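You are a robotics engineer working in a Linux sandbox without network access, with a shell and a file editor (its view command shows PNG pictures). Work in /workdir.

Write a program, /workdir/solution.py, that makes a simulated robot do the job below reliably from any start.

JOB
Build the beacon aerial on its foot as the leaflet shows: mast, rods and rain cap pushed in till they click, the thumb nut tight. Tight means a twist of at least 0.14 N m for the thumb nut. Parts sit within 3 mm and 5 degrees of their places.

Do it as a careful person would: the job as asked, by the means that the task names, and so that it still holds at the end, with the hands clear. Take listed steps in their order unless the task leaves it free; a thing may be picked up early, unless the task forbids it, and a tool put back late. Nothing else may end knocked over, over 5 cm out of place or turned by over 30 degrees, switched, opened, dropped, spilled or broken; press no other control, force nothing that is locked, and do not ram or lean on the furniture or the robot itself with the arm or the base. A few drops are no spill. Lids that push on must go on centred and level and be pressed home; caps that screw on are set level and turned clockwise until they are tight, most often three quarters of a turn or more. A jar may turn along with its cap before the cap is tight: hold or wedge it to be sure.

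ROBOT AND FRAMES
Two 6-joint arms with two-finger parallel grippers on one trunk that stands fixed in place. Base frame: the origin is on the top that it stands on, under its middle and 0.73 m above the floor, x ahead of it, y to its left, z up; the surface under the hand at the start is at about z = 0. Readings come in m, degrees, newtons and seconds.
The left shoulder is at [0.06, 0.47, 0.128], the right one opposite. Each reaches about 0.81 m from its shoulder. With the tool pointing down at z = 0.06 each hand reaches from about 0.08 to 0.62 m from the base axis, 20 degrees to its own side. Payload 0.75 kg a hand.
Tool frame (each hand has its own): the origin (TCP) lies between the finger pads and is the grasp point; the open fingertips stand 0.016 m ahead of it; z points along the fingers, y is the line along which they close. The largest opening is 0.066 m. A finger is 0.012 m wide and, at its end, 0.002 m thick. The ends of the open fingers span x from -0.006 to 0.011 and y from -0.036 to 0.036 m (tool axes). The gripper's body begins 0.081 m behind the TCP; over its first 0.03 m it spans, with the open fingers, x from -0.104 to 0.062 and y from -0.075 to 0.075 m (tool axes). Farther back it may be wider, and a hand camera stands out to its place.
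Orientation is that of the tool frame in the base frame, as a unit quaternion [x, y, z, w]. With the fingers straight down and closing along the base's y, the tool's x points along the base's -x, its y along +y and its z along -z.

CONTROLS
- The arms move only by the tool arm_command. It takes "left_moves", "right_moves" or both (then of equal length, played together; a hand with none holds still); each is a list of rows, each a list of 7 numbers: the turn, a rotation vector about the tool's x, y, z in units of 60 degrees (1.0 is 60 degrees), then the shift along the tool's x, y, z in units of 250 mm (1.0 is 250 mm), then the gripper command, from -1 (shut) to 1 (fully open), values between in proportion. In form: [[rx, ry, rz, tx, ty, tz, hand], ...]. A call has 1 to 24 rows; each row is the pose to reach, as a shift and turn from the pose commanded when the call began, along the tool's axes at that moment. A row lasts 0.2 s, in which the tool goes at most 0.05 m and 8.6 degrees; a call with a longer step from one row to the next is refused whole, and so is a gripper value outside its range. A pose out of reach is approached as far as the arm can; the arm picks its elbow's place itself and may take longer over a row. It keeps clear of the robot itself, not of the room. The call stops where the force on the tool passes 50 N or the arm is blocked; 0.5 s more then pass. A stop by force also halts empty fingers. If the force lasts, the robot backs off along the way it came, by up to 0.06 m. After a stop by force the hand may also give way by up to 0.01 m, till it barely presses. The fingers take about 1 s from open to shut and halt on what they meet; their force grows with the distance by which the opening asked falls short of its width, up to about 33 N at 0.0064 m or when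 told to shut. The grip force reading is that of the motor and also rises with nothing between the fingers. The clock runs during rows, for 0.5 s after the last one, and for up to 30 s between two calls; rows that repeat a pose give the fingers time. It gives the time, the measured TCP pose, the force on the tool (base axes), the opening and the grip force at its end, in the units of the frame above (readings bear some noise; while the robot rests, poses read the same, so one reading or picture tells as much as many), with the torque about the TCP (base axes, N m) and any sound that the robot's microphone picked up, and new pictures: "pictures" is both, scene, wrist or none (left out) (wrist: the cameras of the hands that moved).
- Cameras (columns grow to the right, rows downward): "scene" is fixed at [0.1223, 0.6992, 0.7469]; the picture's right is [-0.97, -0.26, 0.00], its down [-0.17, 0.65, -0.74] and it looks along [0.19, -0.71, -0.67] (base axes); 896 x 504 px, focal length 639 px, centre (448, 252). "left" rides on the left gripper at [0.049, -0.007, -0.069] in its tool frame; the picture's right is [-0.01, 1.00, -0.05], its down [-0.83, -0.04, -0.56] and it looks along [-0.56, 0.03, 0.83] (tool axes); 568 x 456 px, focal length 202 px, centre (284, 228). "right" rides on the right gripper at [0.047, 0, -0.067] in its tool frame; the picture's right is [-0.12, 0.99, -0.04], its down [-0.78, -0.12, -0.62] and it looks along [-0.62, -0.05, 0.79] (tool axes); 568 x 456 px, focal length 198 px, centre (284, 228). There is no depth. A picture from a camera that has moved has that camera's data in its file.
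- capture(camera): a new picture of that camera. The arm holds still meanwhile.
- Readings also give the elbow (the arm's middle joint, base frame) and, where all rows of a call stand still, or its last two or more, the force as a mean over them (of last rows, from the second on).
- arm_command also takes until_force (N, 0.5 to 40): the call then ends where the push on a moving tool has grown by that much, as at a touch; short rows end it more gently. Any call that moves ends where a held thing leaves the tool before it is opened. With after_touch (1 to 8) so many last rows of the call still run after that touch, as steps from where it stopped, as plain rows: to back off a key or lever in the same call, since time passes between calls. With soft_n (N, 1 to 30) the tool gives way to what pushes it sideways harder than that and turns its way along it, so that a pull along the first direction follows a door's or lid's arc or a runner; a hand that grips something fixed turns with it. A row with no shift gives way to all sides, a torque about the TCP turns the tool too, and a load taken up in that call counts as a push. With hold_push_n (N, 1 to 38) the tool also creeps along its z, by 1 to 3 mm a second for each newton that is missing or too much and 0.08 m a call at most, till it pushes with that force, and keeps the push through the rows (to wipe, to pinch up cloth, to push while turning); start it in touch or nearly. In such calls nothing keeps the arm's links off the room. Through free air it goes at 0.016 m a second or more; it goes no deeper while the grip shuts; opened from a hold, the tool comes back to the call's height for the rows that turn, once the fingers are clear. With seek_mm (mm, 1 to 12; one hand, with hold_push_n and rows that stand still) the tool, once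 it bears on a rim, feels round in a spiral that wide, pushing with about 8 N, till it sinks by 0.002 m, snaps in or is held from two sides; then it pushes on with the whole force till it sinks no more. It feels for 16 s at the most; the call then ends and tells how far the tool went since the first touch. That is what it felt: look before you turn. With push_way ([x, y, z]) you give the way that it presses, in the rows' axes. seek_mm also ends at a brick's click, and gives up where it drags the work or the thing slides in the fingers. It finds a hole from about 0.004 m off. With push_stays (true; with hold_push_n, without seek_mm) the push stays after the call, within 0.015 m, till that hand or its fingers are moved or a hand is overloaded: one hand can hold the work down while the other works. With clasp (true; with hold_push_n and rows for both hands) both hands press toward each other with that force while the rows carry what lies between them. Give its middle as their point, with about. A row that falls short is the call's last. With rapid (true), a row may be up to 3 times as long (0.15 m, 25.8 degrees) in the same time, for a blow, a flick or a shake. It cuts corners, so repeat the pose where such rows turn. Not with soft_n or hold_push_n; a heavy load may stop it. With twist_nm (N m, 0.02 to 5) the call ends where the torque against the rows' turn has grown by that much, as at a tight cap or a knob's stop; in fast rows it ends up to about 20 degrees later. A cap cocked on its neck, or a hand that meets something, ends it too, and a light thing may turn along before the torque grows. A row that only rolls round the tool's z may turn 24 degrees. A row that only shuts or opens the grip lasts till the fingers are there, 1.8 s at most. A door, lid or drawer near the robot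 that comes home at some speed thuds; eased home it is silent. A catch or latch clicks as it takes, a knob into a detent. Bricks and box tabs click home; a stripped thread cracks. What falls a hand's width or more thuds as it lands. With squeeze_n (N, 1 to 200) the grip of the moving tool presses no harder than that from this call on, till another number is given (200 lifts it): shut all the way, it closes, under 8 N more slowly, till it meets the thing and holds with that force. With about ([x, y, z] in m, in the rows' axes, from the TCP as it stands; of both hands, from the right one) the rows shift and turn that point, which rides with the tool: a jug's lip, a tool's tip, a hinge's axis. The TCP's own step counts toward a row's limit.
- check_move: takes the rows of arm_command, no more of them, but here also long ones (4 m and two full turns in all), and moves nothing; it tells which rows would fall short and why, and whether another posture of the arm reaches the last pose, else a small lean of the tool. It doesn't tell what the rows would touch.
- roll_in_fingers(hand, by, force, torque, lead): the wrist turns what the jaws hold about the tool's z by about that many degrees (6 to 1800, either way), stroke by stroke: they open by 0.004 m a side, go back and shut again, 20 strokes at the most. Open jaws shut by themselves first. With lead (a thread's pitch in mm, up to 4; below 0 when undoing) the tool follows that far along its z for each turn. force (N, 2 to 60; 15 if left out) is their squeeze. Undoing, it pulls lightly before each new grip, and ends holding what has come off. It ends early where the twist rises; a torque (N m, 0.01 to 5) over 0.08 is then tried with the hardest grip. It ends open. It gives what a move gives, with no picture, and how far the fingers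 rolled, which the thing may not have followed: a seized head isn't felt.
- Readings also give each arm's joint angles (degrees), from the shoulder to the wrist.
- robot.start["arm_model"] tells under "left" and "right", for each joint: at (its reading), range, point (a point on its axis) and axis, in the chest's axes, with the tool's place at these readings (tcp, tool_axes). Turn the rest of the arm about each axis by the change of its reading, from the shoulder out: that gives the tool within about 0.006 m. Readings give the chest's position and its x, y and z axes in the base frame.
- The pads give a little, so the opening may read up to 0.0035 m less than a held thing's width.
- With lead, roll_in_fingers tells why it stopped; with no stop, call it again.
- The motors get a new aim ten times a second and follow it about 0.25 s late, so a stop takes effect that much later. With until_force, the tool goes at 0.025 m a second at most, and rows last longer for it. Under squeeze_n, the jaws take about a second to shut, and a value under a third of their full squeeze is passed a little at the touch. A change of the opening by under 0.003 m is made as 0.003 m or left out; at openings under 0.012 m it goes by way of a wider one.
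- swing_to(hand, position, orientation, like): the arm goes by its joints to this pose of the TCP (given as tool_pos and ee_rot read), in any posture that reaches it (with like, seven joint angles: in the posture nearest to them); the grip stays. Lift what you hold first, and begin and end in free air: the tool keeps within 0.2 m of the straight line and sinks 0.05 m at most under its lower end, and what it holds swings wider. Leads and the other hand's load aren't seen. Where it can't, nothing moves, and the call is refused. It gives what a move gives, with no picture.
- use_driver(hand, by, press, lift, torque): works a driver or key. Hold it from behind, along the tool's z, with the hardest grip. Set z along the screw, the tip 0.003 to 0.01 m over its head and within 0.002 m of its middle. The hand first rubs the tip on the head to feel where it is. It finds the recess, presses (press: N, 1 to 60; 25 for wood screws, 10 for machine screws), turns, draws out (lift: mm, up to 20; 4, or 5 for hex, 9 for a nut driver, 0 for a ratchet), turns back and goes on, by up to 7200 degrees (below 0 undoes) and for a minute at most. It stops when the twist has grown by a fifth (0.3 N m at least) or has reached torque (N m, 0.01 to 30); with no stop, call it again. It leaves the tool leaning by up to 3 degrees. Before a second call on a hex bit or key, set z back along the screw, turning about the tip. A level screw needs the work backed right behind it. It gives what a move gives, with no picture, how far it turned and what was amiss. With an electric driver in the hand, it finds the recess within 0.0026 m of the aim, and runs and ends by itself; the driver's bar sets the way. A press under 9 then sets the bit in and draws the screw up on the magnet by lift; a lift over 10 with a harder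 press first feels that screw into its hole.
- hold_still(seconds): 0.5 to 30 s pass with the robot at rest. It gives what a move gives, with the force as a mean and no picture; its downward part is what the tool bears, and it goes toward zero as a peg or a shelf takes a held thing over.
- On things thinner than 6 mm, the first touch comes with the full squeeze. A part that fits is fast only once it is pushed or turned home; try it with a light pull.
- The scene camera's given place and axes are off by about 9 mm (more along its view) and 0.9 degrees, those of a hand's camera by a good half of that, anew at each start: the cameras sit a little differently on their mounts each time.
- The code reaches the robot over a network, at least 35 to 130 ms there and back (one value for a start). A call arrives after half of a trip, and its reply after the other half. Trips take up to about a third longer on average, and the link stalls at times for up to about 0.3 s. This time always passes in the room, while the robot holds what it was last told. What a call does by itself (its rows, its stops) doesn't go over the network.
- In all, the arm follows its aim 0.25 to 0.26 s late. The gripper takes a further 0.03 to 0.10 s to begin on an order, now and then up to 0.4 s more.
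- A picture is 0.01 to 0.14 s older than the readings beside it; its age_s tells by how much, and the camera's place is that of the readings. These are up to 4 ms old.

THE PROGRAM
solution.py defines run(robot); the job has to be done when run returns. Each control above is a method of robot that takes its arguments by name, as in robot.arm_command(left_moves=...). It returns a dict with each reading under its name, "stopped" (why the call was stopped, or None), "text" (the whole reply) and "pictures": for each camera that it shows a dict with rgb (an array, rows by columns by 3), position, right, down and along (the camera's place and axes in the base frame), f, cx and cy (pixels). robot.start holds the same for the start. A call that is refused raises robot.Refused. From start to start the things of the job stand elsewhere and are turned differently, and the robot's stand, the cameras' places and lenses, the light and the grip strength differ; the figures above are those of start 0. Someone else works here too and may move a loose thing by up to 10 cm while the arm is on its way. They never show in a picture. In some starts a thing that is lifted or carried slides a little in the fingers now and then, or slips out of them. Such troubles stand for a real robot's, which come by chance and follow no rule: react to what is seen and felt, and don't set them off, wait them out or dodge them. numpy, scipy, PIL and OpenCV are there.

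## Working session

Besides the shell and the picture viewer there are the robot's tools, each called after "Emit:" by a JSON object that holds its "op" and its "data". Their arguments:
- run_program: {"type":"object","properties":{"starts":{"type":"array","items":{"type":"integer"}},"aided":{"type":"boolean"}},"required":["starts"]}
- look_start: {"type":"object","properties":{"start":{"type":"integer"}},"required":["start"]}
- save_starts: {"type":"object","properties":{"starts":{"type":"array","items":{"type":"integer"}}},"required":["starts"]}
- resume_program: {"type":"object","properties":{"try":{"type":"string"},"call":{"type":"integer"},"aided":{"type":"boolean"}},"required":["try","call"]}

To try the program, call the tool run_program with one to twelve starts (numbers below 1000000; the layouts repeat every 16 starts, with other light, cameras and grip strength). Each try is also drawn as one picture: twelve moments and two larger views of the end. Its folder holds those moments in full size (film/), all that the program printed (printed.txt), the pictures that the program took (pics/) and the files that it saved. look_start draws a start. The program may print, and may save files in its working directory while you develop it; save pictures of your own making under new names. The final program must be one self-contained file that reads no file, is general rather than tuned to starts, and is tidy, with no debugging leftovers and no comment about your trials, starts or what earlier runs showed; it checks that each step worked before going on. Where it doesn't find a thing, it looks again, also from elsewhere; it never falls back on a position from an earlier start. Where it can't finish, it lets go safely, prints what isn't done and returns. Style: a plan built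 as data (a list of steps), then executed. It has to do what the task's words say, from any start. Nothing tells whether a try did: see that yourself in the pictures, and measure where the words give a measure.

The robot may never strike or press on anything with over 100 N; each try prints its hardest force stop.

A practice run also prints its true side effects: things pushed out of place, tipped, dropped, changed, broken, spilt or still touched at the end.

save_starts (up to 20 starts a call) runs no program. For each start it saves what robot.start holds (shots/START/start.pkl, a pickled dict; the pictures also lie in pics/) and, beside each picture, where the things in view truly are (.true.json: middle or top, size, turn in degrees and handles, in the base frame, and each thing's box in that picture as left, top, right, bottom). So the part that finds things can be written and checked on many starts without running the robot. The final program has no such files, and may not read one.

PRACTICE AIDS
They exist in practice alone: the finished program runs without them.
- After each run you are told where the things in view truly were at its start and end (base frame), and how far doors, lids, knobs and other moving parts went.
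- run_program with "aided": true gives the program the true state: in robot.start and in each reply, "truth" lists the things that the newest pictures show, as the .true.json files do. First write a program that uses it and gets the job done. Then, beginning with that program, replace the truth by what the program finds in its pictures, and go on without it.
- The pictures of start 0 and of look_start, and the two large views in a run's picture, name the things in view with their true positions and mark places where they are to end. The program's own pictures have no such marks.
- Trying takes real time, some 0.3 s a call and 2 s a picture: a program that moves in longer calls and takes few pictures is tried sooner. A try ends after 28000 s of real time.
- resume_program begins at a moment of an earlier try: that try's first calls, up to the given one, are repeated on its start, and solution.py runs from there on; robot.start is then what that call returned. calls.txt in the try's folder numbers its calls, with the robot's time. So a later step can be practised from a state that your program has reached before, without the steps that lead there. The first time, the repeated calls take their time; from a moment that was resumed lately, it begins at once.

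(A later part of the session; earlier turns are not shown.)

```bash
cd /workdir && cat src/arm.py src/belief.py src/view.py
```

```text
def box_points(low, high, gap):
    counts = np.ceil((np.subtract(high, low)) / gap).astype(int) + 1
    grid = np.stack(np.meshgrid(*map(np.linspace, low, high, counts)), -1).reshape(-1, 3)
    return grid[((grid == low) | (grid == high)).any(1)] / 1000


HAND_BOXES = (((-46, -75, -100), (22, 75, -78)), ((-32, -38, -160), (32, 38, -100)), ((-25, -32, -225), (25, 32, -160)),
              ((-120, -28, -145), (-40, 28, -92)))
HAND_POINTS = np.vstack([box_points(low, high, 19) for low, high in HAND_BOXES])
CAMERA_POINTS = box_points((-11, -11, -22), (11, 11, 0), 11)
FINGER_SECTIONS = ((16, -0.6, 9.2, 0, 1.6), (8, -3.5, 10.8, 0.8, 5), (0, -6.5, 12.4, 1.6, 9), (-14, -12, 15, 3, 15),
                   (-30, -18, 18, 5, 28), (-46, -24, 20, 6, 32), (-64, -30, 20, 8, 32))
FINGER_POINTS = [(x, out, z) for z, back, front, inner, outer in FINGER_SECTIONS
                 for x in (back, (back + front) / 2, front) for out in (inner, outer)]
OPEN = 0.066


class Arm:
    """Kinematics of one arm, and what was last read from it and asked of it."""

    ELBOW_BEND = np.arctan(0.2)
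    SAG = rad([0, 1.1, 0.4, 0, 0, 0])
    EASY = rad([[-140, -80, 28, -100, 15, -168], [140, 66, 170, 100, 121, 168]])

    def __init__(self, side, start):
        model = start["arm_model"][side]
        chain = np.vstack([np.array(model["point"])[[1, 3, 5]], model["tcp"]])
        self.side, self.sign = side, 1 if side == "left" else -1
        self.shoulder = chain[0] + start["chest position"]
        self.lengths = norm(np.diff(chain, axis=0))
        self.take(start)
        self.commanded, self.opening, self.holds = self.read, OPEN, None
        self.mount = inverse(self.read) @ Picture(start["pictures"][side]).stated

    def take(self, reply):
        side, mirror = self.side, -self.sign
        self.read = pose(reply[f"{side}_tool_pos"], Rotation.from_quat(reply[f"{side}_ee_rot"]).as_matrix())
        self.angles = rad(np.delete(reply[f"{side}_joint angles"], 2)) * [mirror, 1, 1, mirror, 1, mirror]
        self.width, self.force = reply[f"{side}_width"], np.array(reply[f"{side}_wrist_force"])

    def unstrained(self):
        """The command under which the arm would rest where it is."""
        return self.forward(self.solve(self.read) - self.SAG)

    def chain(self, angles):
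        """The tool's pose, and a point and the axis of each joint."""
        upper, fore, hand = self.lengths
        waist = turn(Z * angles[0])
        elbow = self.shoulder + waist @ turn(Y * (angles[1] + self.ELBOW_BEND))[:, 2] * upper
        forearm = waist @ turn(Y * (angles[1] + angles[2])) @ turn(Z * angles[3])
        wrist = elbow + forearm[:, 2] * fore
        tool = forearm @ turn(Y * angles[4]) @ turn(Z * angles[5])
        points = np.array([self.shoulder, self.shoulder, elbow, wrist, wrist, wrist])
        axes = np.array([Z, waist[:, 1], waist[:, 1], forearm[:, 2], forearm[:, 1], tool[:, 2]])
        return pose(wrist + tool[:, 2] * hand, tool), points, axes

    def forward(self, angles):
        return self.chain(angles)[0]

    def rates(self, angles):
        """Shift and turn of the tool, in its own axes, for each joint."""
        tool, points, axes = self.chain(angles)
        return np.hstack([np.cross(axes, tool[:3, 3] - points) @ tool[:3, :3], axes @ tool[:3, :3]]).T

    def solve(self, tool):
        """Joint angles for a pose; a pose out of reach gives the stretched arm."""
        upper, fore, hand = self.lengths
        wrist = tool[:3, 3] - tool[:3, 2] * hand - self.shoulder
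        reach = np.clip(norm(wrist), 0.05, upper + fore - 1e-6)
        waist = np.arctan2(wrist[1], wrist[0])
        lift = np.arctan2(norm(wrist[:2]), wrist[2]) - np.arccos((upper ** 2 + reach ** 2 - fore ** 2) / (2 * upper * reach))
        bend = np.arccos((reach ** 2 - upper ** 2 - fore ** 2) / (2 * upper * fore))
        rest = (turn(Z * waist) @ turn(Y * (lift + bend))).T @ tool[:3, :3]
        return np.array([waist, lift - self.ELBOW_BEND, bend + self.ELBOW_BEND, np.arctan2(rest[1, 2], rest[0, 2]),
                         np.arccos(np.clip(rest[2, 2], -1, 1)), np.arctan2(rest[2, 1], -rest[2, 0])])

    def ease(self, angles):
        """Degrees left to the nearest joint limit, or till the hand's bracket meets the forearm."""
        bracket = max(rad(140) - abs(angles[5]), rad(98) - angles[4])
        return np.degrees(min((angles - self.EASY[0]).min(), (self.EASY[1] - angles).min(), bracket))

    def raised(self, tool, height):
        """The pose lifted to that height, and drawn toward the shoulder if the arm would have to stretch."""
        tool = pose(Z * max(height - tool[2, 3], 0)) @ tool
        wrist = tool[:3, 3] - tool[:3, 2] * self.lengths[2] - self.shoulder
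        excess = norm(wrist[:2]) - np.sqrt(max((0.99 * self.lengths[:2].sum()) ** 2 - wrist[2] ** 2, 0.01))
        return pose(-max(excess, 0) * unit(wrist * [1, 1, 0])) @ tool

    def body(self, tool, opening):
        """Points on the hand and forearm, each with the room it needs around it."""
        _, joints, _ = self.chain(self.solve(tool))
        fingers = [Fingers(opening).corners(FINGER_POINTS, side) for side in (1, -1)]
        groups = [(apply(tool, np.vstack(fingers)), 0.0), (apply(tool, HAND_POINTS), 0.009),
                  (apply(tool @ self.mount, CAMERA_POINTS), 0.005), (np.linspace(joints[2], joints[3], 12), 0.04)]
        return np.vstack([points for points, _ in groups]), np.concatenate([np.full(len(p), r) for p, r in groups])


class Belief:
    """A Kalman filter over the arms' errors, the size of the kit and the poses of the things.

    Poses are in the base frame with z counted from the table; that of a held thing is in its tool's frame.
    """

    ARM_ERRORS = np.r_[rad([1.2, 0.8, 1.0, 2.5, 2.5, 2.5]), 0.002, 0.002, 0.006, rad([0.35] * 3)]
    DRIFT = spread(0.7, 0.2)

    def __init__(self, arms):
        self.values, self.slots, self.covariance, self.seen_from = {}, {}, np.zeros((0, 0)), {}
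        self.put("size", np.array([0.97]), np.array([[0.025 ** 2]]))
        for arm in arms:
            self.put(arm.side, np.zeros(12), np.diag(self.ARM_ERRORS ** 2))
            self.put(f"{arm.side} drift", np.zeros(6), self.DRIFT)
            self.seen_from[arm.side] = arm.read

    def __getitem__(self, name):
        return self.values[name]

    @property
    def things(self):
        return [name for name, value in self.values.items() if value.ndim == 2]

    @property
    def mm(self):
        """A millimetre of the drawing, in metres."""
        return self["size"][0] / 1000

    def shape(self, name):
        return Shape(SOLIDS[kind_of(name)], MARKS.get(kind_of(name), ()), self["size"][0])

    def put(self, name, value, covariance):
        if name not in self.slots:
            self.slots[name] = slice(len(self.covariance), len(self.covariance) + len(covariance))
            self.covariance = np.pad(self.covariance, (0, len(covariance)))
        self.values[name] = value
        self.loosen(name, covariance, keep=0)

    def adopt(self, name, sightings):
        """Starts afresh on a loose thing from its sightings, the best of them first."""
        place = sightings[0].place
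        if is_rod(name):
            self.put(name, place, spread(10, 6))
        else:
            level = pose([*place[:2, 3], REST_HEIGHTS.get(name, 0) * self.mm]) @ spun(np.arctan2(place[1, 0], place[0, 0]))
            self.put(name, level, spread([30, 30, 0.2], [1.5, 1.5, 10] if name == "mast" else [0.1, 0.1, 10]))
        for sighting in sightings:
            self.moved(sighting.view.arm)
            self.learn(sighting.view.arm, name, sighting.fit, 30)

    def loosen(self, name, covariance, keep=1.0):
        slot = self.slots[name]
        self.covariance[slot] *= keep
        self.covariance[:, slot] *= keep
        self.covariance[slot, slot] += covariance

    def tool(self, arm):
        """Where the tool truly is."""
        errors = self[arm.side]
        bent = arm.read @ inverse(arm.forward(arm.angles)) @ arm.forward(arm.angles + errors[:6])
        return pose(errors[6:9]) @ bent @ pose(axes=turn(errors[9:])) @ nudge(self[f"{arm.side} drift"])

    def angles(self, arm, tool):
        """The joint readings at which the tool truly has that pose."""
        errors = self[arm.side]
        hand = pose(axes=turn(errors[9:])) @ nudge(self[f"{arm.side} drift"])
        return arm.solve(pose(-errors[6:9]) @ tool @ inverse(hand)) - errors[:6]

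    def camera(self, arm):
        return self.tool(arm) @ arm.mount

    def moved(self, arm):
        """Forgets the local part of the arm's error by as much as it has moved since its last picture."""
        gone, name = twist(inverse(self.seen_from[arm.side]) @ arm.read), f"{arm.side} drift"
        keep = 0.97 * np.exp(-norm(gone[:3]) / 0.25 - norm(gone[3:]) / 1.2)
        self.values[name] = keep * self[name]
        self.loosen(name, (1 - keep ** 2) * self.DRIFT, keep)
        self.seen_from[arm.side] = arm.read

    def in_view(self, arm, name):
        """The thing's pose in the arm's camera, and how that changes with each estimate."""
        held = arm.holds == name
        from_tool = self[name] if held else inverse(self.tool(arm)) @ self[name]
        seen = inverse(arm.mount) @ from_tool
        rates = np.zeros((6, len(self.covariance)))
        rates[:, self.slots[name]] = np.eye(6)
        rates[:3, self.slots["size"]] = inverse(seen)[:3, 3:] / self["size"]
        if not held:
            carry = -adjoint(inverse(from_tool))
            rates[:, self.slots[arm.side]] = np.hstack([carry @ arm.rates(arm.angles), carry[:, :3] @ arm.read[:3, :3].T, carry[:, 3:]])
            rates[:, self.slots[f"{arm.side} drift"]] = carry
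        return seen, rates

    def doubt(self, arm, name):
        """Covariance of the thing's pose in the arm's camera."""
        rates = self.in_view(arm, name)[1]
        return rates @ self.covariance @ rates.T

    def learn(self, arm, name, found, limit=np.inf):
        """Takes in a fit, unless it is too far from what was expected."""
        guess, rates = self.in_view(arm, name)
        spin = nearest_spin(name, found.frame, guess)
        information = adjoint(spin).T @ found.information @ adjoint(spin) * 30 / (30 + found.count)
        seen = pose(found.frame[:3, 3] * self["size"] / found.size, found.frame[:3, :3]) @ spin
        surprise = -twist(inverse(seen) @ guess)
        weight = information @ np.linalg.inv(np.eye(6) + (self.doubt(arm, name) + spread(0.08, 0.08)) @ information)
        if surprise @ weight @ surprise > limit:
            return False
        gain = self.covariance @ rates.T @ weight
        self.covariance -= gain @ rates @ self.covariance
        self.covariance = (self.covariance + self.covariance.T) / 2
        for key in self.values:
            step = gain[self.slots[key]] @ surprise
            self.values[key] = self[key] @ nudge(step) if self[key].ndim == 2 else self[key] + step
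        return True


CELL = 0.0015
TABLE = np.stack(np.meshgrid(np.arange(-0.08, 0.72, CELL), np.arange(-0.64, 0.6, CELL), [0], indexing="ij"), -1)[:, :, 0]
REST_HEIGHTS = {"mast": 8, "reflector rod": 20, "dipole rod": 20}
LYING = pose(axes=turn(Y * rad(90)))


class View:
    """A picture from a hand's camera, with the arm as it stood."""

    def __init__(self, belief, arm, data):
        self.belief, self.arm, self.picture = belief, copy(arm), Picture(data)
        Fingers(arm.width).cover(self.picture, inverse(arm.mount))
        pixels = self.pixels(TABLE[60:400:6, 160:700:6]).reshape(-1, 2)
        shown = pixels[self.picture.shows(pixels)]
        self.wood = np.median(self.picture.colours(shown) if len(shown) else self.picture.rgb[0], 0)

    @property
    def camera(self):
        return self.belief.camera(self.arm)

    def pixels(self, points):
        return self.picture.pixels(apply(inverse(self.camera), points))

    def tinted(self, colour, pixels):
        red, green, blue = np.moveaxis(np.log((self.picture.colours(pixels) + 4) / (self.wood + 4)), -1, 0)
        tints = np.maximum(red, blue), red - green, green - blue
        return np.all([(least < tint) & (tint < most) for tint, least, most in zip(tints, *TINTS[colour])], 0)

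    def match(self, points, directions, patches, headings):
        """How well a level outline and its colour patches fit, for each heading and every second cell of the table."""
        pixels = self.pixels(TABLE + Z * np.median(points[:, 2]))
        shown = self.picture.shows(pixels)
        plan = cv2.GaussianBlur(np.log(self.picture.colours(pixels) + 30), (0, 0), 0.6)
        slopes = [cv2.Sobel(plan, -1, *order, scale=1 / 8) for order in ((0, 1), (1, 0))]
        xx, xy, yy = ((slopes[i] * slopes[j]).mean(2) * shown for i, j in ((0, 0), (0, 1), (1, 1)))
        fields = {colour: cv2.dilate(np.uint8(self.tinted(colour, pixels) & shown), None) for colour in patches}
        for slant, angle in enumerate(rad(np.arange(0, 180, 15))):
            along = np.cos(angle) ** 2 * xx + np.sin(2 * angle) * xy + np.sin(angle) ** 2 * yy
            fields[slant] = np.maximum(xx + yy - 5 * along, 0) / (xx + yy + 0.03 ** 2)
        margin, (rows, columns) = int(norm(points[:, :2]).max() / CELL) + 2, shown.shape
        fields = {key: np.pad((250 * field).astype(np.uint16), margin) for key, field in fields.items()}

        def mean_under(spots, heading, keys):
            cells = np.rint(apply(spun(heading), spots)[:, :2] / CELL).astype(int) + margin
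            return sum(fields[key][row:row + rows:2, column:column + columns:2]
                       for (row, column), key in zip(cells, keys)) / np.float32(250 * len(cells))

        scores = []
        for heading in headings:
            slants = np.rint((np.arctan2(directions[:, 1], directions[:, 0]) + heading) / rad(15)).astype(int) % 12
            scores.append(mean_under(points, heading, slants))
            for colour, spots in patches.items():
                scores[-1] *= mean_under(spots, heading, [colour] * len(spots))
        return np.array(scores)

    def likely_places(self, kind):
        """The poses on the table at which such a thing fits best."""
        shape, mm = self.belief.shape(kind), self.belief.mm
        rest = pose(Z * REST_HEIGHTS.get(kind, 0) * mm) @ (LYING if is_rod(kind) else np.eye(4))
        patches = {colour: apply(rest, spots * mm) for colour, spots in PATCHES[kind].items()}
        eye, height = apply(inverse(rest), 20 * Z), np.vstack(list(patches.values()))[0, 2]
        points, directions = shape.edges(eye, 0.012 if kind == "foot" else 0.0035)
        keep = ~shape.hides(eye, points)
        points, directions = apply(rest, points), directions @ rest[:3, :3].T
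        keep &= (np.abs(points[:, 2] - height) < 0.0065) & (np.abs(directions[:, 2]) < 0.8) & (points[:, 0] < 0.09)
        headings = rad(np.arange(0, 360, 5) if is_rod(kind) else [0] if is_round(kind) else np.arange(0, 90, 6))
        scores = self.match(points[keep], directions[keep], patches, headings)
        best = scores.max(0)
        while best.max() > 0.22:
            row, column = np.unravel_index(best.argmax(), best.shape)
            yield pose(TABLE[2 * row, 2 * column]) @ spun(headings[scores[:, row, column].argmax()]) @ rest
            cv2.circle(best, (int(column), int(row)), 6, 0, -1)

    def sight(self, kind, place, prior):
        """Fits such a thing near a place; nothing if the place is out of view."""
        guess, shape = inverse(self.camera) @ place, self.belief.shape(kind)
        if norm(guess[:3, 3]) > 0.52 or visible(self.picture, apply(guess, shape.edges(X, 0.005)[0]), []).mean() < 0.7:
            return None
        found = fit(self.picture, shape, guess, prior)
        for colour, spots in PATCHES[kind].items():
            found.share *= self.tinted(colour, self.picture.pixels(apply(found.frame, spots * self.belief.mm))).mean() >= 0.5
        return Sighting(self, found)

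    def sightings(self, kind):
        """Everything in the picture that has the edges and the colour of such a thing."""
        for place in islice(self.likely_places(kind), 12 if is_rod(kind) or kind == "mast" else 3):
            sighting = self.sight(kind, place, self.range_doubt(place))
            if sighting and sighting.fit.share > 0.5:
                yield sighting

    def range_doubt(self, place):
        """Covariance of a pose that has been seen from here alone."""
        ray = np.r_[apply(inverse(place), self.camera[:3, 3]), 0, 0, 0]
        return spread(2, 3) + np.outer(ray, ray) * 0.025 ** 2


@dataclass
class Sighting:
    view: View
    fit: Fit

    @property
    def place(self):
        return self.view.camera @ self.fit.frame


def support(sightings):
    return sum(max(sighting.fit.share - 0.55, -0.1) for sighting in sightings)


def same_spot(kind, place, other):
    if is_rod(kind):
        middle = apply(inverse(other) @ place, 0.08 * Z)
        return norm(middle[:2]) < 0.02 and abs(middle[2] - 0.08) < 0.15
    return norm(place[:3, 3] - other[:3, 3]) < 0.03


def find(kind, views, taken=()):
    """Yields, best first, the sightings of each such thing that the views agree on, apart from those at taken places."""
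    leads, groups, taken = [], [], list(taken)
    for lead in sorted((s for view in views for s in view.sightings(kind)), key=lambda s: -s.fit.share):
        if len(leads) < (16 if is_rod(kind) else 4) and all(norm(lead.place[:3, 3] - p[:3, 3]) > 0.012 for p in leads):
            leads.append(lead.place)
            group = (view.sight(kind, lead.place, lead.view.range_doubt(lead.place)) for view in views)
            groups.append(sorted(filter(None, group), key=lambda s: -s.fit.share))
    for group in sorted(groups, key=support, reverse=True):
        if support(group) > 0.15 and not any(same_spot(kind, group[0].place, place) for place in taken):
            taken.append(group[0].place)
            yield [sighting for sighting in group if sighting.fit.share > 0.55]


def find_leaflet(views):
    """The middle of the leaflet's lower edge, with x pointing behind it."""
    points, directions = line(-0.2 * Y + 0.003 * Z, 0.2 * Y + 0.003 * Z, 0.008)
    headings = rad(np.arange(-36, 36.1, 1.5))
    scores = sum(view.match(points, directions, {"paper": points + 0.01 * X}, headings) ** 0.5 for view in views)
    scores[:, TABLE[::2, 0, 0] < 0.35] = 0
    index, row, column = np.unravel_index(scores.argmax(), scores.shape)
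    return pose(TABLE[2 * row, 2 * column]) @ spun(headings[index])
```

```bash
cd /workdir && cat src/room.py src/paths.py src/grasps.py; cat dev.py sv.py lay.py mont.py
```

```text
ARM_BASE = Shape([("square", 102, 0, 20), ("round", 75, 0, 80), ("round", 60, 0, 165)])
POLE = Shape([("round", 56, 0, 45), ("round", 30, 0, 600)])
PARKED_HAND = Shape([("square", 85, 215, 500)])
BOARD = Shape([("square", 225, 0, 150)])
RACK_PIECE = Shape([("square", 45, 0, 20)])


def parking(arm):
    return pose((0.27, 0.52 * arm.sign, 0.25), DOWN)


class Room:
    """What the hands have to keep clear of."""

    def __init__(self, belief, arms):
        self.belief, self.arms, self.racks = belief, arms, []
        self.fixtures = [(POLE, np.eye(4))] + [(ARM_BASE, pose(arm.shoulder * [1, 1, 0])) for arm in arms]

    def add_leaflet(self, edge):
        self.fixtures.append((BOARD, edge @ pose(axes=turn(Y * rad(112))) @ pose(-0.08 * X)))

    def add_holder(self, name):
        """Notes the block or the stretch of rack under a thing."""
        place = self.belief[name]
        if name == "mast":
            self.fixtures.append((self.belief.shape("block"), pose(-Z * place[2, 3]) @ place))
        elif is_rod(name):
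            heading = spun(np.arctan2(place[1, 2], place[0, 2]))
            self.racks += [(RACK_PIECE, pose(apply(place, along * Z) * [1, 1, 0]) @ heading) for along in (0.1, 0.19)]

    def bodies(self, but=()):
        held = [arm.holds for arm in self.arms]
        return self.fixtures + [(self.belief.shape(name), self.belief[name])
                                for name in self.belief.things if name not in (*held, *but)]

    def clearance(self, arm, tools, opening, carrying=False):
        """The least distance from the hand, or what it carries, to anything but the table, for each pose."""
        clouds = [arm.body(tool, opening) for tool in tools]
        points, room = np.array([cloud for cloud, _ in clouds]), clouds[0][1]
        if carrying and arm.holds:
            load = apply(self.belief[arm.holds], self.belief.shape(arm.holds).edges(X, 0.006)[0])
            points, room = np.hstack([points, [apply(tool, load) for tool in tools]]), np.pad(room, (0, len(load)))
        other = next(parking(each)[:3, 3] * [1, 1, 0] for each in self.arms if each is not arm)
        bodies = self.bodies() + [(PARKED_HAND, pose(other + ahead * X)) for ahead in (-0.1, 0.05)]
        gaps = distances(bodies, points.reshape(-1, 3)).reshape(len(tools), -1)
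        return (gaps - room).min(1), (points[..., 2] - room).min(1)


def distances(bodies, points, enough=0.1):
    gaps = np.full(len(points), enough)
    for shape, frame in bodies:
        extent = max(np.hypot(1.42 * half, high) for _, half, _, high in shape.solids)
        near = norm(points - frame[:3, 3]) < extent + enough
        if near.any():
            gaps[near] = np.minimum(gaps[near], shape.distance(apply(inverse(frame), points[near])))
    return gaps


ROW_SHIFT, ROW_TURN = 0.045, rad(8.3)


def rows_needed(poses):
    steps = np.array([twist(inverse(a) @ b) for a, b in zip(poses, poses[1:])])
    return np.maximum(norm(steps[:, :3]) / ROW_SHIFT, norm(steps[:, 3:]) / ROW_TURN)


def straight(start, end, pace=1.0):
    """Poses one row apart from start, which is left out, to end."""
    count, whole = int(rows_needed([start, end])[0] / pace) + 1, twist(inverse(start) @ end)
    return [start @ nudge(whole * (row + 1) / count) for row in range(count)]


def sweep(arm, start, end, height, roll_at):
    """Poses from start to end by the joints, no lower than height. The wrist rolls at that share of the way, if given."""
    stops = first, last = arm.solve(start), arm.solve(end)
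    if roll_at is not None:
        halt = (first + roll_at * (last - first))[:5]
        stops = first, np.r_[halt, first[5]], np.r_[halt, last[5]], last
    poses = [start]
    for a, b in zip(stops, stops[1:]):
        count = int(8.4 * rows_needed([arm.forward(angles) for angles in np.linspace(a, b, 9)]).max()) + 2
        for angles in np.linspace(a, b, count)[1:]:
            poses += straight(poses[-1], arm.raised(arm.forward(angles), height))
    return poses[1:]


def route(room, arm, start, end):
    """The lowest way up, across and down from start to end that keeps clear of everything."""
    best, most = None, -np.inf
    for height, roll_at in product((0.1, 0.14, 0.18, 0.22, 0.26, 0.3, 0.34), (None, 0.5, 0, 1)):
        over_start, over_end = arm.raised(start, height), arm.raised(end, height)
        up, down = straight(start, over_start, 0.8), straight(over_end, end, 0.6)
        across = sweep(arm, over_start, over_end, height, roll_at)
        gaps = np.minimum(*room.clearance(arm, [start, *up, *across, *down], arm.width, carrying=True))
        needed = np.r_[np.full(len(up), gaps[0] - 0.004), np.ones(len(across) + 1), np.full(len(down), gaps[-1] - 0.004)]
        spare = min((gaps - np.minimum(needed, 0.028)).min(), min(arm.ease(arm.solve(each)) + 3 for each in across) / 1000)
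        if spare > most:
            best, most = up + across + down, spare
        if spare >= 0:
            break
    return best, most


@dataclass(eq=False)
class Grasp:
    """The tool's pose in a thing's frame, the thing's width there, and how well that suits the work."""

    tool: np.ndarray
    width: float
    merit: float

    @property
    def opening(self):
        return min(self.width + 0.019, OPEN)


GRIP_HEIGHTS = {"reflector hub": 13, "feed hub": 13, "mast": 80, "thumb nut": 10, "rain cap": 13}


def grasps(name, mm):
    """Rods are taken across the sleeve. Other things are taken with the camera low, to see under them."""
    width = 2 * max(half for _, half, _, _ in SOLIDS[kind_of(name)]) * mm
    if is_rod(name):
        return [Grasp(pose(31 * mm * Z, turn(Y * rad(90 + lean))) @ spun(rad(flip)) @ pose((-0.003, 0, -depth / 1000)),
                      width, -abs(lean - 15) / 40 - flip / 300 - (depth - 8) / 25)
                for flip, lean, depth in product((0, 180), (-10, 2, 15, 28), (8, 12.5))]
    leans = {0: 0, 5: -0.3, 10: -0.7, 15: -1.2} if name == "thumb nut" else {0: -0.9, 15: -0.4, 30: 0, 42: -0.1}
    return [Grasp(pose(GRIP_HEIGHTS[name] * mm * Z, DOWN @ turn(-Y * rad(lean))) @ pose((-0.0043 * bool(lean), 0, -0.015)),
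                  width, merit) for lean, merit in leans.items()]


@dataclass
class Berth:
    """A pose of a thing, and the shifts from it by which the hand comes and goes."""

    place: np.ndarray
    shifts: list


@dataclass
class Hold:
    """How an arm holds a thing at a berth."""

    arm: Arm
    grasp: Grasp
    spin: np.ndarray
    roll: float
    merit: float

    def merit_with(self, other):
        return self.merit + other.merit - 0.06 * abs(self.roll - other.roll)


def lying_berth(name, place):
    return Berth(place, [Z * (0.1 if name == "mast" else 0.055)])


def best_hold(room, arm, name, grasp, berth):
    """The best turn of the hand about the thing's axis; nothing if none will do."""
    options = []
    for angle in range(0, 360, 15 if is_round(name) else 90):
        tool = berth.place @ spun(rad(angle)) @ grasp.tool
        if tool[2, 2] < -0.55:
            tools = [tool] + [pose(shift) @ tool for shift in berth.shifts]
            postures = [arm.solve(each) for each in tools]
            ease = min(map(arm.ease, postures))
            merit = grasp.merit - 1.2 * np.exp(-ease / 8) - 2 * tool[2, 1] ** 2 - 0.1 * abs(postures[0][3])
            if ease > 0:
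                options.append((merit, angle, postures[0][5], tools))
    best = None
    for merit, angle, roll, tools in sorted(options, key=lambda option: -option[0]):
        if best and merit < best.merit:
            break
        gaps, heights = room.clearance(arm, tools, grasp.opening)
        merit -= 2 * np.exp(-gaps.min() / 0.004)
        if gaps.min() > 0.002 and heights.min() > 0.001 and not (best and merit < best.merit):
            best = Hold(arm, grasp, spun(rad(angle)), roll, merit)
    return best


def holds(room, name, choices, berth):
    """The holds that will do at a berth, best first, for (arm, grasp) choices."""
    found = (best_hold(room, arm, name, grasp, berth) for arm, grasp in choices)
    return sorted(filter(None, found), key=lambda hold: -hold.merit)


def free_spots(room, name, near, apart):
    """Poses on the bare table, nearest to a point first, no nearer to the foot than apart."""
    shape, foot = room.belief.shape(name), room.belief["foot"][:3, 3]
    rest = pose(axes=turn(Y * rad(91))) @ pose((-0.0066, 0, -0.031)) if is_rod(name) else np.eye(4)
    points, bodies = shape.edges(X, 0.008)[0], room.bodies([name]) + room.racks
    centres = np.array(list(product(np.arange(0.1, 0.5, 0.025), np.arange(-0.45, 0.46, 0.025), [0])))
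    centres = centres[(distances(bodies, centres) > 0.045) & (norm(centres - foot) > apart)]
    for centre in centres[np.argsort(norm(centres - near))]:
        for heading in range(0, 360 if is_rod(name) else 1 if is_round(name) else 90, 30):
            place = pose(centre) @ spun(rad(heading)) @ rest
            if distances(bodies, apply(place, points)).min() > 0.025 and apply(place, points)[:, 0].min() > 0.09:
                yield place


def plan_relay(room, name, takes, gives, spots):
    """The hold to take a thing with and the spot to put it, so that it can be taken from there with one of gives."""
    options = []
    for spot in islice(spots, 240):
        legs = []
        for ends in (takes, gives):
            pairs = ((end, best_hold(room, end.arm, name, end.grasp, lying_berth(name, spot))) for end in ends)
            legs += islice(((end.merit_with(here), end) for end, here in pairs if here), 1)
        if len(legs) == 2:
            options.append((0.5 * legs[0][0] + legs[1][0] - 0.5, legs[0][1], spot))
        if len(options) == 20:
            break
    return options


def plan_carry(room, name, berth):
    """The hold to take a thing with, and the spot where it has to change hands on its way to a berth, if any."""
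    choices = list(product(room.arms, grasps(name, room.belief.mm)))
    takes, gives = holds(room, name, choices, lying_berth(name, room.belief[name])), holds(room, name, choices, berth)
    options = [(take.merit_with(give), take, None) for take, give in product(takes, gives)
               if take.arm is give.arm and take.grasp is give.grasp]
    if takes and gives and max((option[0] for option in options), default=-9) < 2 * gives[0].merit - 0.8:
        options += plan_relay(room, name, takes, gives, free_spots(room, name, (0.2, 0, 0), 0))
    return max(options, key=lambda option: option[0], default=None)
import os
os.environ['OMP_NUM_THREADS']='1'
exec(open('src/geo.py').read()+open('src/shape.py').read()+open('src/fit.py').read()+''.join(open(f'src/{n}.py').read() for n in('parts','arm','belief','view','room','paths','grasps'))+open('kin0.py').read())
import pickle,sys,json,glob
from mont import mont
from scipy.optimize import least_squares
np.set_printoptions(precision=2,suppress=True,linewidth=200)
def match(pic,px,nr,reach,sig):
    off,st=pic.crossings(px,nr,reach)
    w=np.where(st>1.5,st/(st+6),0); sc=w*np.exp(-.5*(off/sig)**2); k=sc.argmax(1); i=np.arange(len(k))
    return off[i,k],w[i,k]
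def dp(d): return pose(d[:3],turn(d[3:6]))
def draw(pic,sets,zoom=2,gamma=.7,crop=None):
    im=cv2.resize((255*(np.clip(pic.rgb[:,:,::-1],0,255)/255)**gamma).astype(np.uint8),None,fx=zoom,fy=zoom,interpolation=cv2.INTER_CUBIC)
    for px,col in sets:
        for p in px:
            if abs(p).max()<3000: cv2.circle(im,tuple(np.rint((p+.5)*zoom-.5).astype(int).tolist()),1 if zoom>1.6 else 0,col,-1)
    if crop is not None:
        x,y,w,h=[int(c*zoom) for c in crop]; x=max(x,0);y=max(y,0); im=im[y:y+h,x:x+w]
    return im
def refine_dims(make,P,sig,items,widths=(3,2.5,2,1.5,1,.8,.6,.6),psig=None):
    """items: dicts with p (picture), frame (cam<-obj), blockers; make(P)->[(shape,frame)]"""
    P=np.array(P,float);P0=P.copy()
    for width in widths:
        H=np.diag(1/np.array(sig,float)**2); g=H@(P0-P); back=[]; sh=[]
        for it in items:
            p,fr=it['p'],it['frame']
            def pts(P):
                o=[]
                for (s,at),(_,at0) in zip(make(P),B0):
                    a,d=s.edges(inverse(fr@at)[:3,3],max(norm((fr@at0)[:3,3]),.07)*2.03/p.focal); o.append((apply(fr@at,a),d@(fr@at)[:3,:3].T))
                return [np.vstack(c) for c in zip(*o)]
            B0=make(P); a,d=pts(P); v=visible(p,a,[(s,fr@at) for s,at in B0]+list(it.get('blockers',())))&(norm(np.cross(unit(a),d))>.15)
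            if v.sum()<10: continue
            px=p.pixels(a[v]); nr=p.normals(a[v],d[v]); Jp=np.einsum('ni,nij->nj',nr,pixel_rates(p,a[v],fr))
            Jd=np.zeros((v.sum(),len(P)))
            for k in range(len(P)):
                b=pts(P+np.eye(len(P))[k]*1e-5)[0]
                if len(b)==len(a): Jd[:,k]=((p.pixels(b[v])-px)*nr).sum(1)/1e-5
            off,st=p.crossings(px,nr,7); w=np.where(st>1.5,st/(st+6),0)/(1+(off/width)**2)**2; k=w.argmax(1); i=np.arange(len(k)); o,w=off[i,k],w[i,k]/.5
            A=np.linalg.inv((Jp.T*w)@Jp+np.linalg.inv(psig if psig is not None else spread(5,3))); B=(Jp.T*w)@Jd; e=(Jp.T*w)@o
            H+=(Jd.T*w)@Jd-B.T@A@B; g+=(Jd.T*w)@o-B.T@A@e; back.append((it,A,B,e)); sh.append(((abs(o)<.8)&(st[i,k]>2.5)).mean())
        d=np.linalg.solve(H,g); P+=d
        for it,A,B,e in back: it['frame']=it['frame']@nudge(A@(e-B@d))
    print(P,'share %.2f'%np.mean(sh),'\n  sd',np.sqrt(np.diag(np.linalg.inv(H))))
    return P
def show(p,bodies,zoom=None,size=280,blockers=(),gamma=.7):
    px=np.vstack([p.pixels(outline(p,*b,[*bodies,*blockers])[0]) for b in bodies])
    if len(px)==0: return np.zeros((size,size,3),np.uint8)
    lo,hi=px.min(0),px.max(0); n=max((hi-lo).max()+16,40)
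    return draw(p,[(px,(0,255,0))],size/n,gamma,crop=(*((lo+hi)/2-n/2),n,n))[:size,:size]
exec(open('dev.py').read())
from lay import FOOT
SC=[.985,.995,.983,.935,.964,.985,.958,.935,.958,.946,.973,.952,.997,.954,.964,.935]
def load(k): return pickle.load(open(f'runs/00{7 if k<8 else 8}_start{k}/log.pkl','rb'))
def truths(replies):
    out=[]
    for r in replies:
        for t in r['truth']:
            if not any(o['name']==t['name'] and norm(np.subtract(o['centre'],t['centre']))<.01 for o in out): out.append(t)
    return out
def true_poses(L):
    z0=np.median([t['foot_top_z'][0] for t in L if 'hub' in t['name'] or 'rack' in t['name'] or 'cap' in t['name'] or 'nut' in t['name']]); P={}; n={}
    for t in L:
        name={'aerial mast':'mast','mast block':'block'}.get(t['name'],t['name']); c=np.array(t['centre'])-Z*z0
        if name.endswith('rod'):
            n[name]=n.get(name,0)+1; a=rad(t['yaw']+90); el=rad(90-t['tilt']); R=turn(Z*a)@turn(Y*(np.pi/2-abs(el))); P[f'{name} {n[name]}']=pose(c-R[:,2]*t['size'][2]/2,R)
        else: P[name]=pose((*c[:2],t['foot_top_z'][0]-z0 if name=='mast' else 0),turn(Z*rad(t['yaw'])))
    return P,z0
def survey(k):
    start,log=load(k); arms={s:Arm(s,start) for s in('left','right')}; B=Belief(arms.values()); V=[]
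    for s,arm in arms.items():
        arm.mount=inverse(fit(Picture(start['pictures'][s]),Fingers(arm.width),inverse(arm.mount),carried(spread(4,.33),arm.mount)).frame); V.append(View(B,arm,start['pictures'][s]))
    for r in log:
        arm=arms[r['side']]; arm.take(r); V.append(View(B,arm,r['pictures'][arm.side]))
    return B,V,true_poses(truths([start]+log))[0]
import json,glob,numpy as np
FOOT={0:(.294,.037,40),1:(.31,-.09,45),2:(.302,-.026,42),3:(.315,.03,45),4:(.26,.09,45),5:(.38,.056,45),6:(.26,-.04,45),7:(.376,-.056,45),8:(.24,-.14,45),9:(.365,-.14,45),10:(.31,-.14,45),11:(.34,-.085,45),12:(.334,0,45),13:(.3,0,45),14:(.263,0,45),15:(.33,-.06,45)}
def layout(k):
    out=[]
    for s in (k,k+16,k+32):
        for f in glob.glob(f'shots/{s}/pics/*.true.json'):
            for t in json.load(open(f))['things']:
                if not any(o['name']==t['name'] and np.linalg.norm(np.subtract(o['centre'],t['centre']))<.01 for o in out): out.append(t)
    return out
if __name__=='__main__':
    import cv2
    from mont import mont
    ims=[]
    for k in range(16):
        im=np.full((330,480,3),230,np.uint8); P=lambda x,y:(int(240-y*400),int(310-x*400))
        L=layout(k); print(k,len(L),[t['name'] for t in L if not any(w in t['name'] for w in('rod','hub','mast','nut','cap','leaflet'))])
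        for t in L:
            c=np.array(t['centre'][:2]);a=np.radians(t['yaw']);u=np.array([np.cos(a),np.sin(a)]);v=np.array([-u[1],u[0]]);s=t['size']
            if t['name'].endswith('rod'): cv2.line(im,P(*(c+v*s[2]/2)),P(*(c-v*s[2]/2)),(0,0,255) if 'dip' in t['name'] else (90,90,90),2); cv2.circle(im,P(*(c-v*s[2]/2)),3,(0,160,200),-1)
            else:
                col={'reflector hub':(0,0,0),'feed hub':(255,255,255),'thumb nut':(0,200,220),'rain cap':(0,120,255),'aerial mast':(255,0,0)}.get(t['name'],(60,120,150))
                cv2.polylines(im,[np.array([P(*(c+i*u*s[0]/2+j*v*s[1]/2)) for i,j in((1,1),(1,-1),(-1,-1),(-1,1))])],True,col,2)
        f=np.array(FOOT[k][:2])
        for i in range(4):
            a=np.radians(FOOT[k][2]+90*i); cv2.line(im,P(*f),P(*(f+.185*np.array([np.cos(a),np.sin(a)]))),(0,150,0),1)
        for y in(.47,-.47,0): cv2.circle(im,P(.06 if y else 0,y),20,(0,0,0),1)
        cv2.putText(im,str(k),(5,20),0,.6,(0,0,0),2); cv2.rectangle(im,(0,0),(479,329),(0,0,0)); ims.append(im)
    mont(ims,4)
import sys,cv2,numpy as np,glob
def mont(ims,cols=3,scale=1.0,out='v/a.png'):
    ims=[cv2.imread(i) if isinstance(i,str) else i for i in ims]
    h=max(i.shape[0] for i in ims); w=max(i.shape[1] for i in ims)
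    rows=-(-len(ims)//cols)
    M=np.zeros((rows*h,cols*w,3),np.uint8)
    for k,i in enumerate(ims): M[k//cols*h:k//cols*h+i.shape[0],k%cols*w:k%cols*w+i.shape[1]]=i
    if scale!=1: M=cv2.resize(M,None,fx=scale,fy=scale,interpolation=cv2.INTER_CUBIC if scale>1 else cv2.INTER_AREA)
    cv2.imwrite(out,M)
if __name__=='__main__':
    ims=[]
    for f in sys.argv[3:]:
        i=cv2.imread(f); cv2.putText(i,f.split('/')[-1][:-4],(3,14),0,.5,(0,255,255),1); ims.append(i)
    mont(ims,int(sys.argv[1]),float(sys.argv[2]))
```

```bash
cd /workdir && cut -c1-220 runs/009_start4/log.txt | head -150; ls runs/009_start4 | head -100 | tr '\n' ' '
```

```text
[1 4s] TEXT ["right joints allow a turn about the tool's z of: [190.0, -160.0]"]
[2 6s] TEXT ["left joints allow a turn about the tool's z of: [210.0, -130.0]"]
[3 7s] TEXT ["left joints allow a turn about the tool's z of: [210.0, -130.0]"]
[4 9s] TEXT ["left joints allow a turn about the tool's z of: [230.0, -110.0]"]
[5 10s] TEXT ["left joints allow a turn about the tool's z of: [230.0, -110.0]"]
[6 12s] TEXT ["left joints allow a turn about the tool's z of: [230.0, -110.0]"]
[7 13s] TEXT ["left joints allow a turn about the tool's z of: [230.0, -110.0]"]
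[8 16s] TEXT ["left joints allow a turn about the tool's z of: [160.0, -180.0]"]
[9 16s] TEXT ["left joints allow a turn about the tool's z of: [160.0, -180.0]"]
[10 20s] TEXT ["left joints allow a turn about the tool's z of: [210.0, -130.0]"]
[11 20s] TEXT ["left joints allow a turn about the tool's z of: [210.0, -130.0]"]
[12 23s] TEXT ["left joints allow a turn about the tool's z of: [160.0, -190.0]"]
[13 26s] TEXT ["right joints allow a turn about the tool's z of: [130.0, -210.0]"]
[14 26s] TEXT ["right joints allow a turn about the tool's z of: [130.0, -210.0]"]
[15 29s] TEXT ["right joints allow a turn about the tool's z of: [110.0, -230.0]"]
[16 30s] TEXT ["right joints allow a turn about the tool's z of: [110.0, -230.0]"]
[17 32s] TEXT ["right joints allow a turn about the tool's z of: [110.0, -230.0]"]
[18 32s] TEXT ["right joints allow a turn about the tool's z of: [110.0, -230.0]"]
[19 35s] TEXT ["right joints allow a turn about the tool's z of: [180.0, -160.0]"]
[20 36s] TEXT ["right joints allow a turn about the tool's z of: [180.0, -160.0]"]
[21 39s] TEXT ["right joints allow a turn about the tool's z of: [130.0, -210.0]"]
[22 40s] TEXT ["right joints allow a turn about the tool's z of: [130.0, -210.0]"]
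[22 40s] ['foot', 'feed hub', 'mast', 'rain cap', 'reflector hub', 'thumb nut', 'dipole rod 1', 'dipole rod 2', 'dipole rod 3', 'dipole rod 4', 'reflector rod 1', 'reflector rod 2', 'reflector rod 3', 'reflector rod 4']
[22 40s] CHECKPOINT 0
[23 68s] TEXT ["right joints allow a turn about the tool's z of: [110.0, -230.0]"]
[24 68s] TEXT ["right joints allow a turn about the tool's z of: [110.0, -230.0]"]
[25 69s] TEXT ["right joints allow a turn about the tool's z of: [110.0, -230.0]"]
[25 69s]   track reflector hub ok 0.90/115 [ 1.6  0.7 -1.7] [-0.3 -0.5 -0.4] s 0.958
[26 71s] TEXT ["right joints allow a turn about the tool's z of: [110.0, -230.0]"]
[27 72s] TEXT ["right joints allow a turn about the tool's z of: [110.0, -230.0]"]
[28 73s] TEXT ["right joints allow a turn about the tool's z of: [110.0, -230.0]"]
[29 74s] TEXT ["right joints allow a turn about the tool's z of: [110.0, -230.0]"]
[29 74s]   track reflector hub NO 0.11/20 [ 0.1  1.6 -1.4] [-0.2  0.6  0.2] s 0.958
[30 75s] TEXT ["right joints allow a turn about the tool's z of: [110.0, -230.0]"]
[31 76s] TEXT ["right joints allow a turn about the tool's z of: [110.0, -230.0]"]
[32 76s] TEXT ["right joints allow a turn about the tool's z of: [110.0, -230.0]"]
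[32 76s]   track reflector hub NO 0.10/21 [-0.  -0.8  1.5] [ 0.  -0.3  0.3] s 0.958
[33 77s] TEXT ["right joints allow a turn about the tool's z of: [110.0, -230.0]"]
[34 78s] TEXT ["right joints allow a turn about the tool's z of: [110.0, -230.0]"]
[35 79s] TEXT ["right joints allow a turn about the tool's z of: [110.0, -230.0]"]
[36 80s] TEXT ["right joints allow a turn about the tool's z of: [110.0, -230.0]"]
[37 81s] TEXT ["right joints allow a turn about the tool's z of: [110.0, -230.0]"]
[38 82s] TEXT ["right joints allow a turn about the tool's z of: [110.0, -230.0]"]
[39 85s] TEXT ["right joints allow a turn about the tool's z of: [110.0, -230.0]"]
[40 87s] TEXT ["right joints allow a turn about the tool's z of: [110.0, -230.0]"]
[41 87s] TEXT ["right joints allow a turn about the tool's z of: [110.0, -230.0]"]
[41 87s]   track reflector hub NO 0.26/23 [ 0.1  2.6 -0. ] [-1.9  1.  -0. ] s 0.958
[42 91s] TEXT ["right joints allow a turn about the tool's z of: [130.0, -210.0]"]
[43 92s] TEXT ["right joints allow a turn about the tool's z of: [130.0, -210.0]"]
[43 92s]   track reflector hub ok 0.48/52 [-0.5  0.1 -4.2] [-0.3 -0.9  0.5] s 0.958
[43 92s]   track foot ok 0.96/196 [0.8 0.2 0.4] [-0.3 -0.4  0. ] s 0.958
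[44 93s] TEXT ["right joints allow a turn about the tool's z of: [130.0, -220.0]"]
[45 94s] TEXT ["right joints allow a turn about the tool's z of: [130.0, -210.0]"]
[46 95s] TEXT ["right joints allow a turn about the tool's z of: [130.0, -220.0]"]
[47 95s] TEXT ["right joints allow a turn about the tool's z of: [130.0, -220.0]"]
[47 95s]   track reflector hub NO 0.43/40 [2.4 0.2 2.2] [-0.6  0.9 -0.4] s 0.958
[47 95s]   track foot ok 0.93/155 [0.1 0.  0.2] [-0.2 -0.5 -0.1] s 0.958
[48 96s] TEXT ["right joints allow a turn about the tool's z of: [130.0, -220.0]"]
[49 97s] TEXT ["right joints allow a turn about the tool's z of: [130.0, -220.0]"]
[50 98s] TEXT ["right joints allow a turn about the tool's z of: [130.0, -220.0]"]
[51 99s] TEXT ["right joints allow a turn about the tool's z of: [130.0, -220.0]"]
[52 100s] TEXT ["right joints allow a turn about the tool's z of: [130.0, -220.0]"]
[53 101s] TEXT ["right joints allow a turn about the tool's z of: [130.0, -220.0]"]
[53 101s]   track reflector hub NO 0.26/25 [1.6 1.2 0.8] [ 0.4  1.  -0.5] s 0.958
[53 101s]   track foot ok 0.95/156 [0.4 0.2 0.1] [-0.1 -0.5  0. ] s 0.958
[54 102s] TEXT ["right joints allow a turn about the tool's z of: [130.0, -210.0]"]
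[55 103s] TEXT ["right joints allow a turn about the tool's z of: [130.0, -220.0]"]
[56 104s] TEXT ["right joints allow a turn about the tool's z of: [130.0, -220.0]"]
[57 105s] TEXT ["right joints allow a turn about the tool's z of: [130.0, -220.0]"]
[58 106s] TEXT ["right joints allow a turn about the tool's z of: [130.0, -220.0]"]
[58 106s] push gap 47.8 lat [-0.7  1.3 -0. ] rot [0.6 0.  0.3] F 0.0 False
[59 107s] TEXT ["right joints allow a turn about the tool's z of: [130.0, -220.0]"]
[59 107s] push gap 44.8 lat [-0.5  0.2 -0. ] rot [0.2 0.1 0. ] F 1.5 False
[60 108s] TEXT ["right joints allow a turn about the tool's z of: [130.0, -220.0]"]
[60 108s] push gap 43.9 lat [-0.1 -0.2 -0. ] rot [ 0.1 -0.1 -0. ] F 0.7 False
[61 109s] TEXT ["right joints allow a turn about the tool's z of: [130.0, -220.0]"]
[61 109s] push gap 42.7 lat [ 0.2 -0.6  0. ] rot [-0.2 -0.  -0.1] F 1.1 False
[62 110s] TEXT ["right joints allow a turn about the tool's z of: [130.0, -220.0]"]
[62 110s] push gap 40.4 lat [ 0.3 -1.   0. ] rot [-0.4 -0.1 -0.2] F 1.0 False
[63 111s] TEXT ["right joints allow a turn about the tool's z of: [130.0, -220.0]"]
[63 111s] push gap 38.7 lat [ 0.3 -1.   0. ] rot [-0.3  0.  -0.1] F 6.8 False
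[64 112s] TEXT ["right joints allow a turn about the tool's z of: [130.0, -220.0]"]
[64 112s] push gap 38.7 lat [-0.1  0.1 -0. ] rot [-0.2  0.3  0.2] F 0.1 False
[65 112s] TEXT ["right joints allow a turn about the tool's z of: [130.0, -220.0]"]
[65 112s] push gap 38.5 lat [-0.2  0.1 -0. ] rot [-0.1  0.2  0.3] F 2.5 False
[66 114s] TEXT ["right joints allow a turn about the tool's z of: [130.0, -220.0]"]
[66 114s] push gap 38.5 lat [-0.2  0.1 -0. ] rot [-0.   0.3 -0.2] F 9.2 False
[67 114s] TEXT ["right joints allow a turn about the tool's z of: [130.0, -220.0]"]
[67 114s] push gap 38.6 lat [-0.2 -1.1 -0. ] rot [-0.2  0.2 -0.2] F 11.7 False
[68 116s] TEXT ["right joints allow a turn about the tool's z of: [130.0, -220.0]"]
[68 116s] push gap 38.6 lat [-0.2 -1.2 -0. ] rot [-0.4  0.3 -0.2] F 10.0 False
[69 116s] TEXT ["right joints allow a turn about the tool's z of: [130.0, -220.0]"]
[69 116s] push gap 38.6 lat [-0.2 -1.2 -0. ] rot [-0.5  0.2 -0.3] F 11.3 False
[70 117s] TEXT ["right joints allow a turn about the tool's z of: [130.0, -220.0]"]
[70 117s] push gap 38.6 lat [-0.3 -1.2 -0. ] rot [-0.3 -0.1 -0. ] F 14.3 False
[71 119s] TEXT ["right joints allow a turn about the tool's z of: [130.0, -220.0]"]
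[72 119s] TEXT ["right joints allow a turn about the tool's z of: [130.0, -220.0]"]
[72 119s]   track reflector hub NO 0.26/28 [ 0.4 -1.4 -1. ] [1.8 0.4 0.4] s 0.958
[73 122s] TEXT ["right joints allow a turn about the tool's z of: [130.0, -220.0]"]
[74 124s] TEXT ["right joints allow a turn about the tool's z of: [130.0, -210.0]"]
[75 125s] TEXT ["right joints allow a turn about the tool's z of: [130.0, -210.0]"]
[75 125s]   track foot ok 0.97/93 [0.1 0.2 0.2] [-0.1 -0.4 -0.1] s 0.959
[75 125s]   track reflector hub NO 0.23/33 [ 0.6  2.6 -0.4] [-1.7 -0.1 -0.1] s 0.959
[75 125s] RESULT reflector hub [ 1.   1.6 40.2] [ 0.6 -0.2 -0.4]
[75 125s] CHECKPOINT 1
[76 130s] TEXT ["right joints allow a turn about the tool's z of: [170.0, -170.0]"]
[77 131s] TEXT ["right joints allow a turn about the tool's z of: [180.0, -160.0]"]
[78 134s] TEXT ["left joints allow a turn about the tool's z of: [170.0, -170.0]"]
[79 135s] TEXT ["left joints allow a turn about the tool's z of: [170.0, -170.0]"]
[79 135s]   track reflector rod 1 ok 0.68/75 [3.1 0.3 1. ] [ 0.2  2.9 -0. ] s 0.959
[80 136s] TEXT ["left joints allow a turn about the tool's z of: [170.0, -170.0]"]
[81 137s] TEXT ["left joints allow a turn about the tool's z of: [170.0, -170.0]"]
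[81 137s]   track reflector rod 1 ok 0.74/112 [-0.2  0.3  0.1] [ 0.1  1.3 -0. ] s 0.959
[82 138s] TEXT ["left joints allow a turn about the tool's z of: [170.0, -170.0]"]
[83 139s] TEXT ["left joints allow a turn about the tool's z of: [170.0, -170.0]"]
[83 139s]   track reflector rod 1 ok 0.83/151 [-0.9 -0.3 -0.4] [-0.2 -2.   0. ] s 0.958
[84 140s] TEXT ["left joints allow a turn about the tool's z of: [170.0, -170.0]"]
[85 141s] TEXT ["left joints allow a turn about the tool's z of: [170.0, -170.0]"]
[86 142s] TEXT ["left joints allow a turn about the tool's z of: [170.0, -170.0]"]
[87 143s] TEXT ["left joints allow a turn about the tool's z of: [170.0, -170.0]"]
[88 144s] TEXT ["left joints allow a turn about the tool's z of: [170.0, -170.0]"]
[89 145s] TEXT ["left joints allow a turn about the tool's z of: [170.0, -170.0]"]
[90 147s] TEXT ["left joints allow a turn about the tool's z of: [170.0, -170.0]"]
[91 148s] TEXT ["left joints allow a turn about the tool's z of: [170.0, -170.0]"]
[92 149s] TEXT ["left joints allow a turn about the tool's z of: [170.0, -170.0]"]
[92 149s]   track reflector rod 1 ok 0.76/117 [ 0.7  0.2 -0.2] [-0.1 -0.9 -0. ] s 0.958
[93 154s] TEXT ["left joints allow a turn about the tool's z of: [70.0, -270.0]"]
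[94 157s] TEXT ["left joints allow a turn about the tool's z of: [20.0, -330.0]"]
[95 158s] TEXT ["left joints allow a turn about the tool's z of: [20.0, -330.0]"]
[95 158s]   track reflector rod 1 ok 0.83/127 [-0.2  0.  -0. ] [0.  0.1 0. ] s 0.958
[95 158s]   track reflector hub NO 0.29/36 [-2.7 -1.7 -0.2] [-0.4 -0.6  0.3] s 0.958
[96 159s] TEXT ["left joints allow a turn about the tool's z of: [20.0, -320.0]"]
[97 160s] TEXT ["left joints allow a turn about the tool's z of: [20.0, -320.0]"]
[97 160s]   track reflector rod 1 ok 0.81/125 [ 0.1  0.  -0. ] [ 0.  -0.1  0. ] s 0.958
[97 160s]   track reflector hub NO 0.16/24 [ 3.6 -0.5  0.1] [-1.6  0.7 -1.1] s 0.958
[98 161s] TEXT ["left joints allow a turn about the tool's z of: [20.0, -320.0]"]
[99 162s] TEXT ["left joints allow a turn about the tool's z of: [20.0, -320.0]"]
[100 163s] TEXT ["left joints allow a turn about the tool's z of: [20.0, -320.0]"]
[100 163s]   track reflector rod 1 ok 0.75/114 [0.2 0.  0.1] [-0.  -0.1  0. ] s 0.958
[100 163s]   track reflector hub NO 0.13/22 [ 3.8 -1.  -0.8] [ 0.1  0.9 -0.8] s 0.958
[101 164s] TEXT ["left joints allow a turn about the tool's z of: [20.0, -320.0]"]
[102 165s] TEXT ["left joints allow a turn about the tool's z of: [20.0, -320.0]"]
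[103 166s] TEXT ["left joints allow a turn about the tool's z of: [20.0, -320.0]"]
[104 167s] TEXT ["left joints allow a turn about the tool's z of: [20.0, -320.0]"]
[105 168s] TEXT ["left joints allow a turn about the tool's z of: [20.0, -320.0]"]
[105 168s] push gap 15.5 lat [-0.3 -0.2  0.9] rot [ 0.1 -0.1  0. ] F 0.0 False
[106 169s] TEXT ["left joints allow a turn about the tool's z of: [20.0, -320.0]"]
[106 169s] push gap 15.5 lat [-0.3 -0.2  0.9] rot [ 0.1 -0.1  0. ] F 2.4 False
[107 170s] TEXT ["left joints allow a turn about the tool's z of: [20.0, -320.0]"]
[107 170s] push gap 13.1 lat [-0.6 -0.5 -0.1] rot [-0.2  0.1 -0.2] F 3.1 False
calls.txt film film.png log.txt o0025.jpg o0029.jpg o0032.jpg o0041.jpg o0043.jpg o0047.jpg o0053.jpg o0072.jpg o0075.jpg o0079.jpg o0081.jpg o0083.jpg o0092.jpg o0095.jpg o0097.jpg o0100.jpg o0128.jpg o0131.jpg o0134.jpg o0136.jpg o0138.jpg o0147.jpg o0149.jpg o0153.jpg o0159.jpg o0207.jpg o0210.jpg pics printed.txt solution.py state0.pkl state1.pkl state2.pkl state3.pkl v0025.pkl v0029.pkl v0032.pkl v0041.pkl v0043.pkl v0047.pkl v0053.pkl v0072.pkl v0075.pkl v0079.pkl v0081.pkl v0083.pkl v0092.pkl v0095.pkl v0097.pkl v0100.pkl v0128.pkl v0131.pkl v0134.pkl v0136.pkl v0138.pkl v0147.pkl v0149.pkl v0153.pkl v0159.pkl v0207.pkl v0210.pkl 
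```

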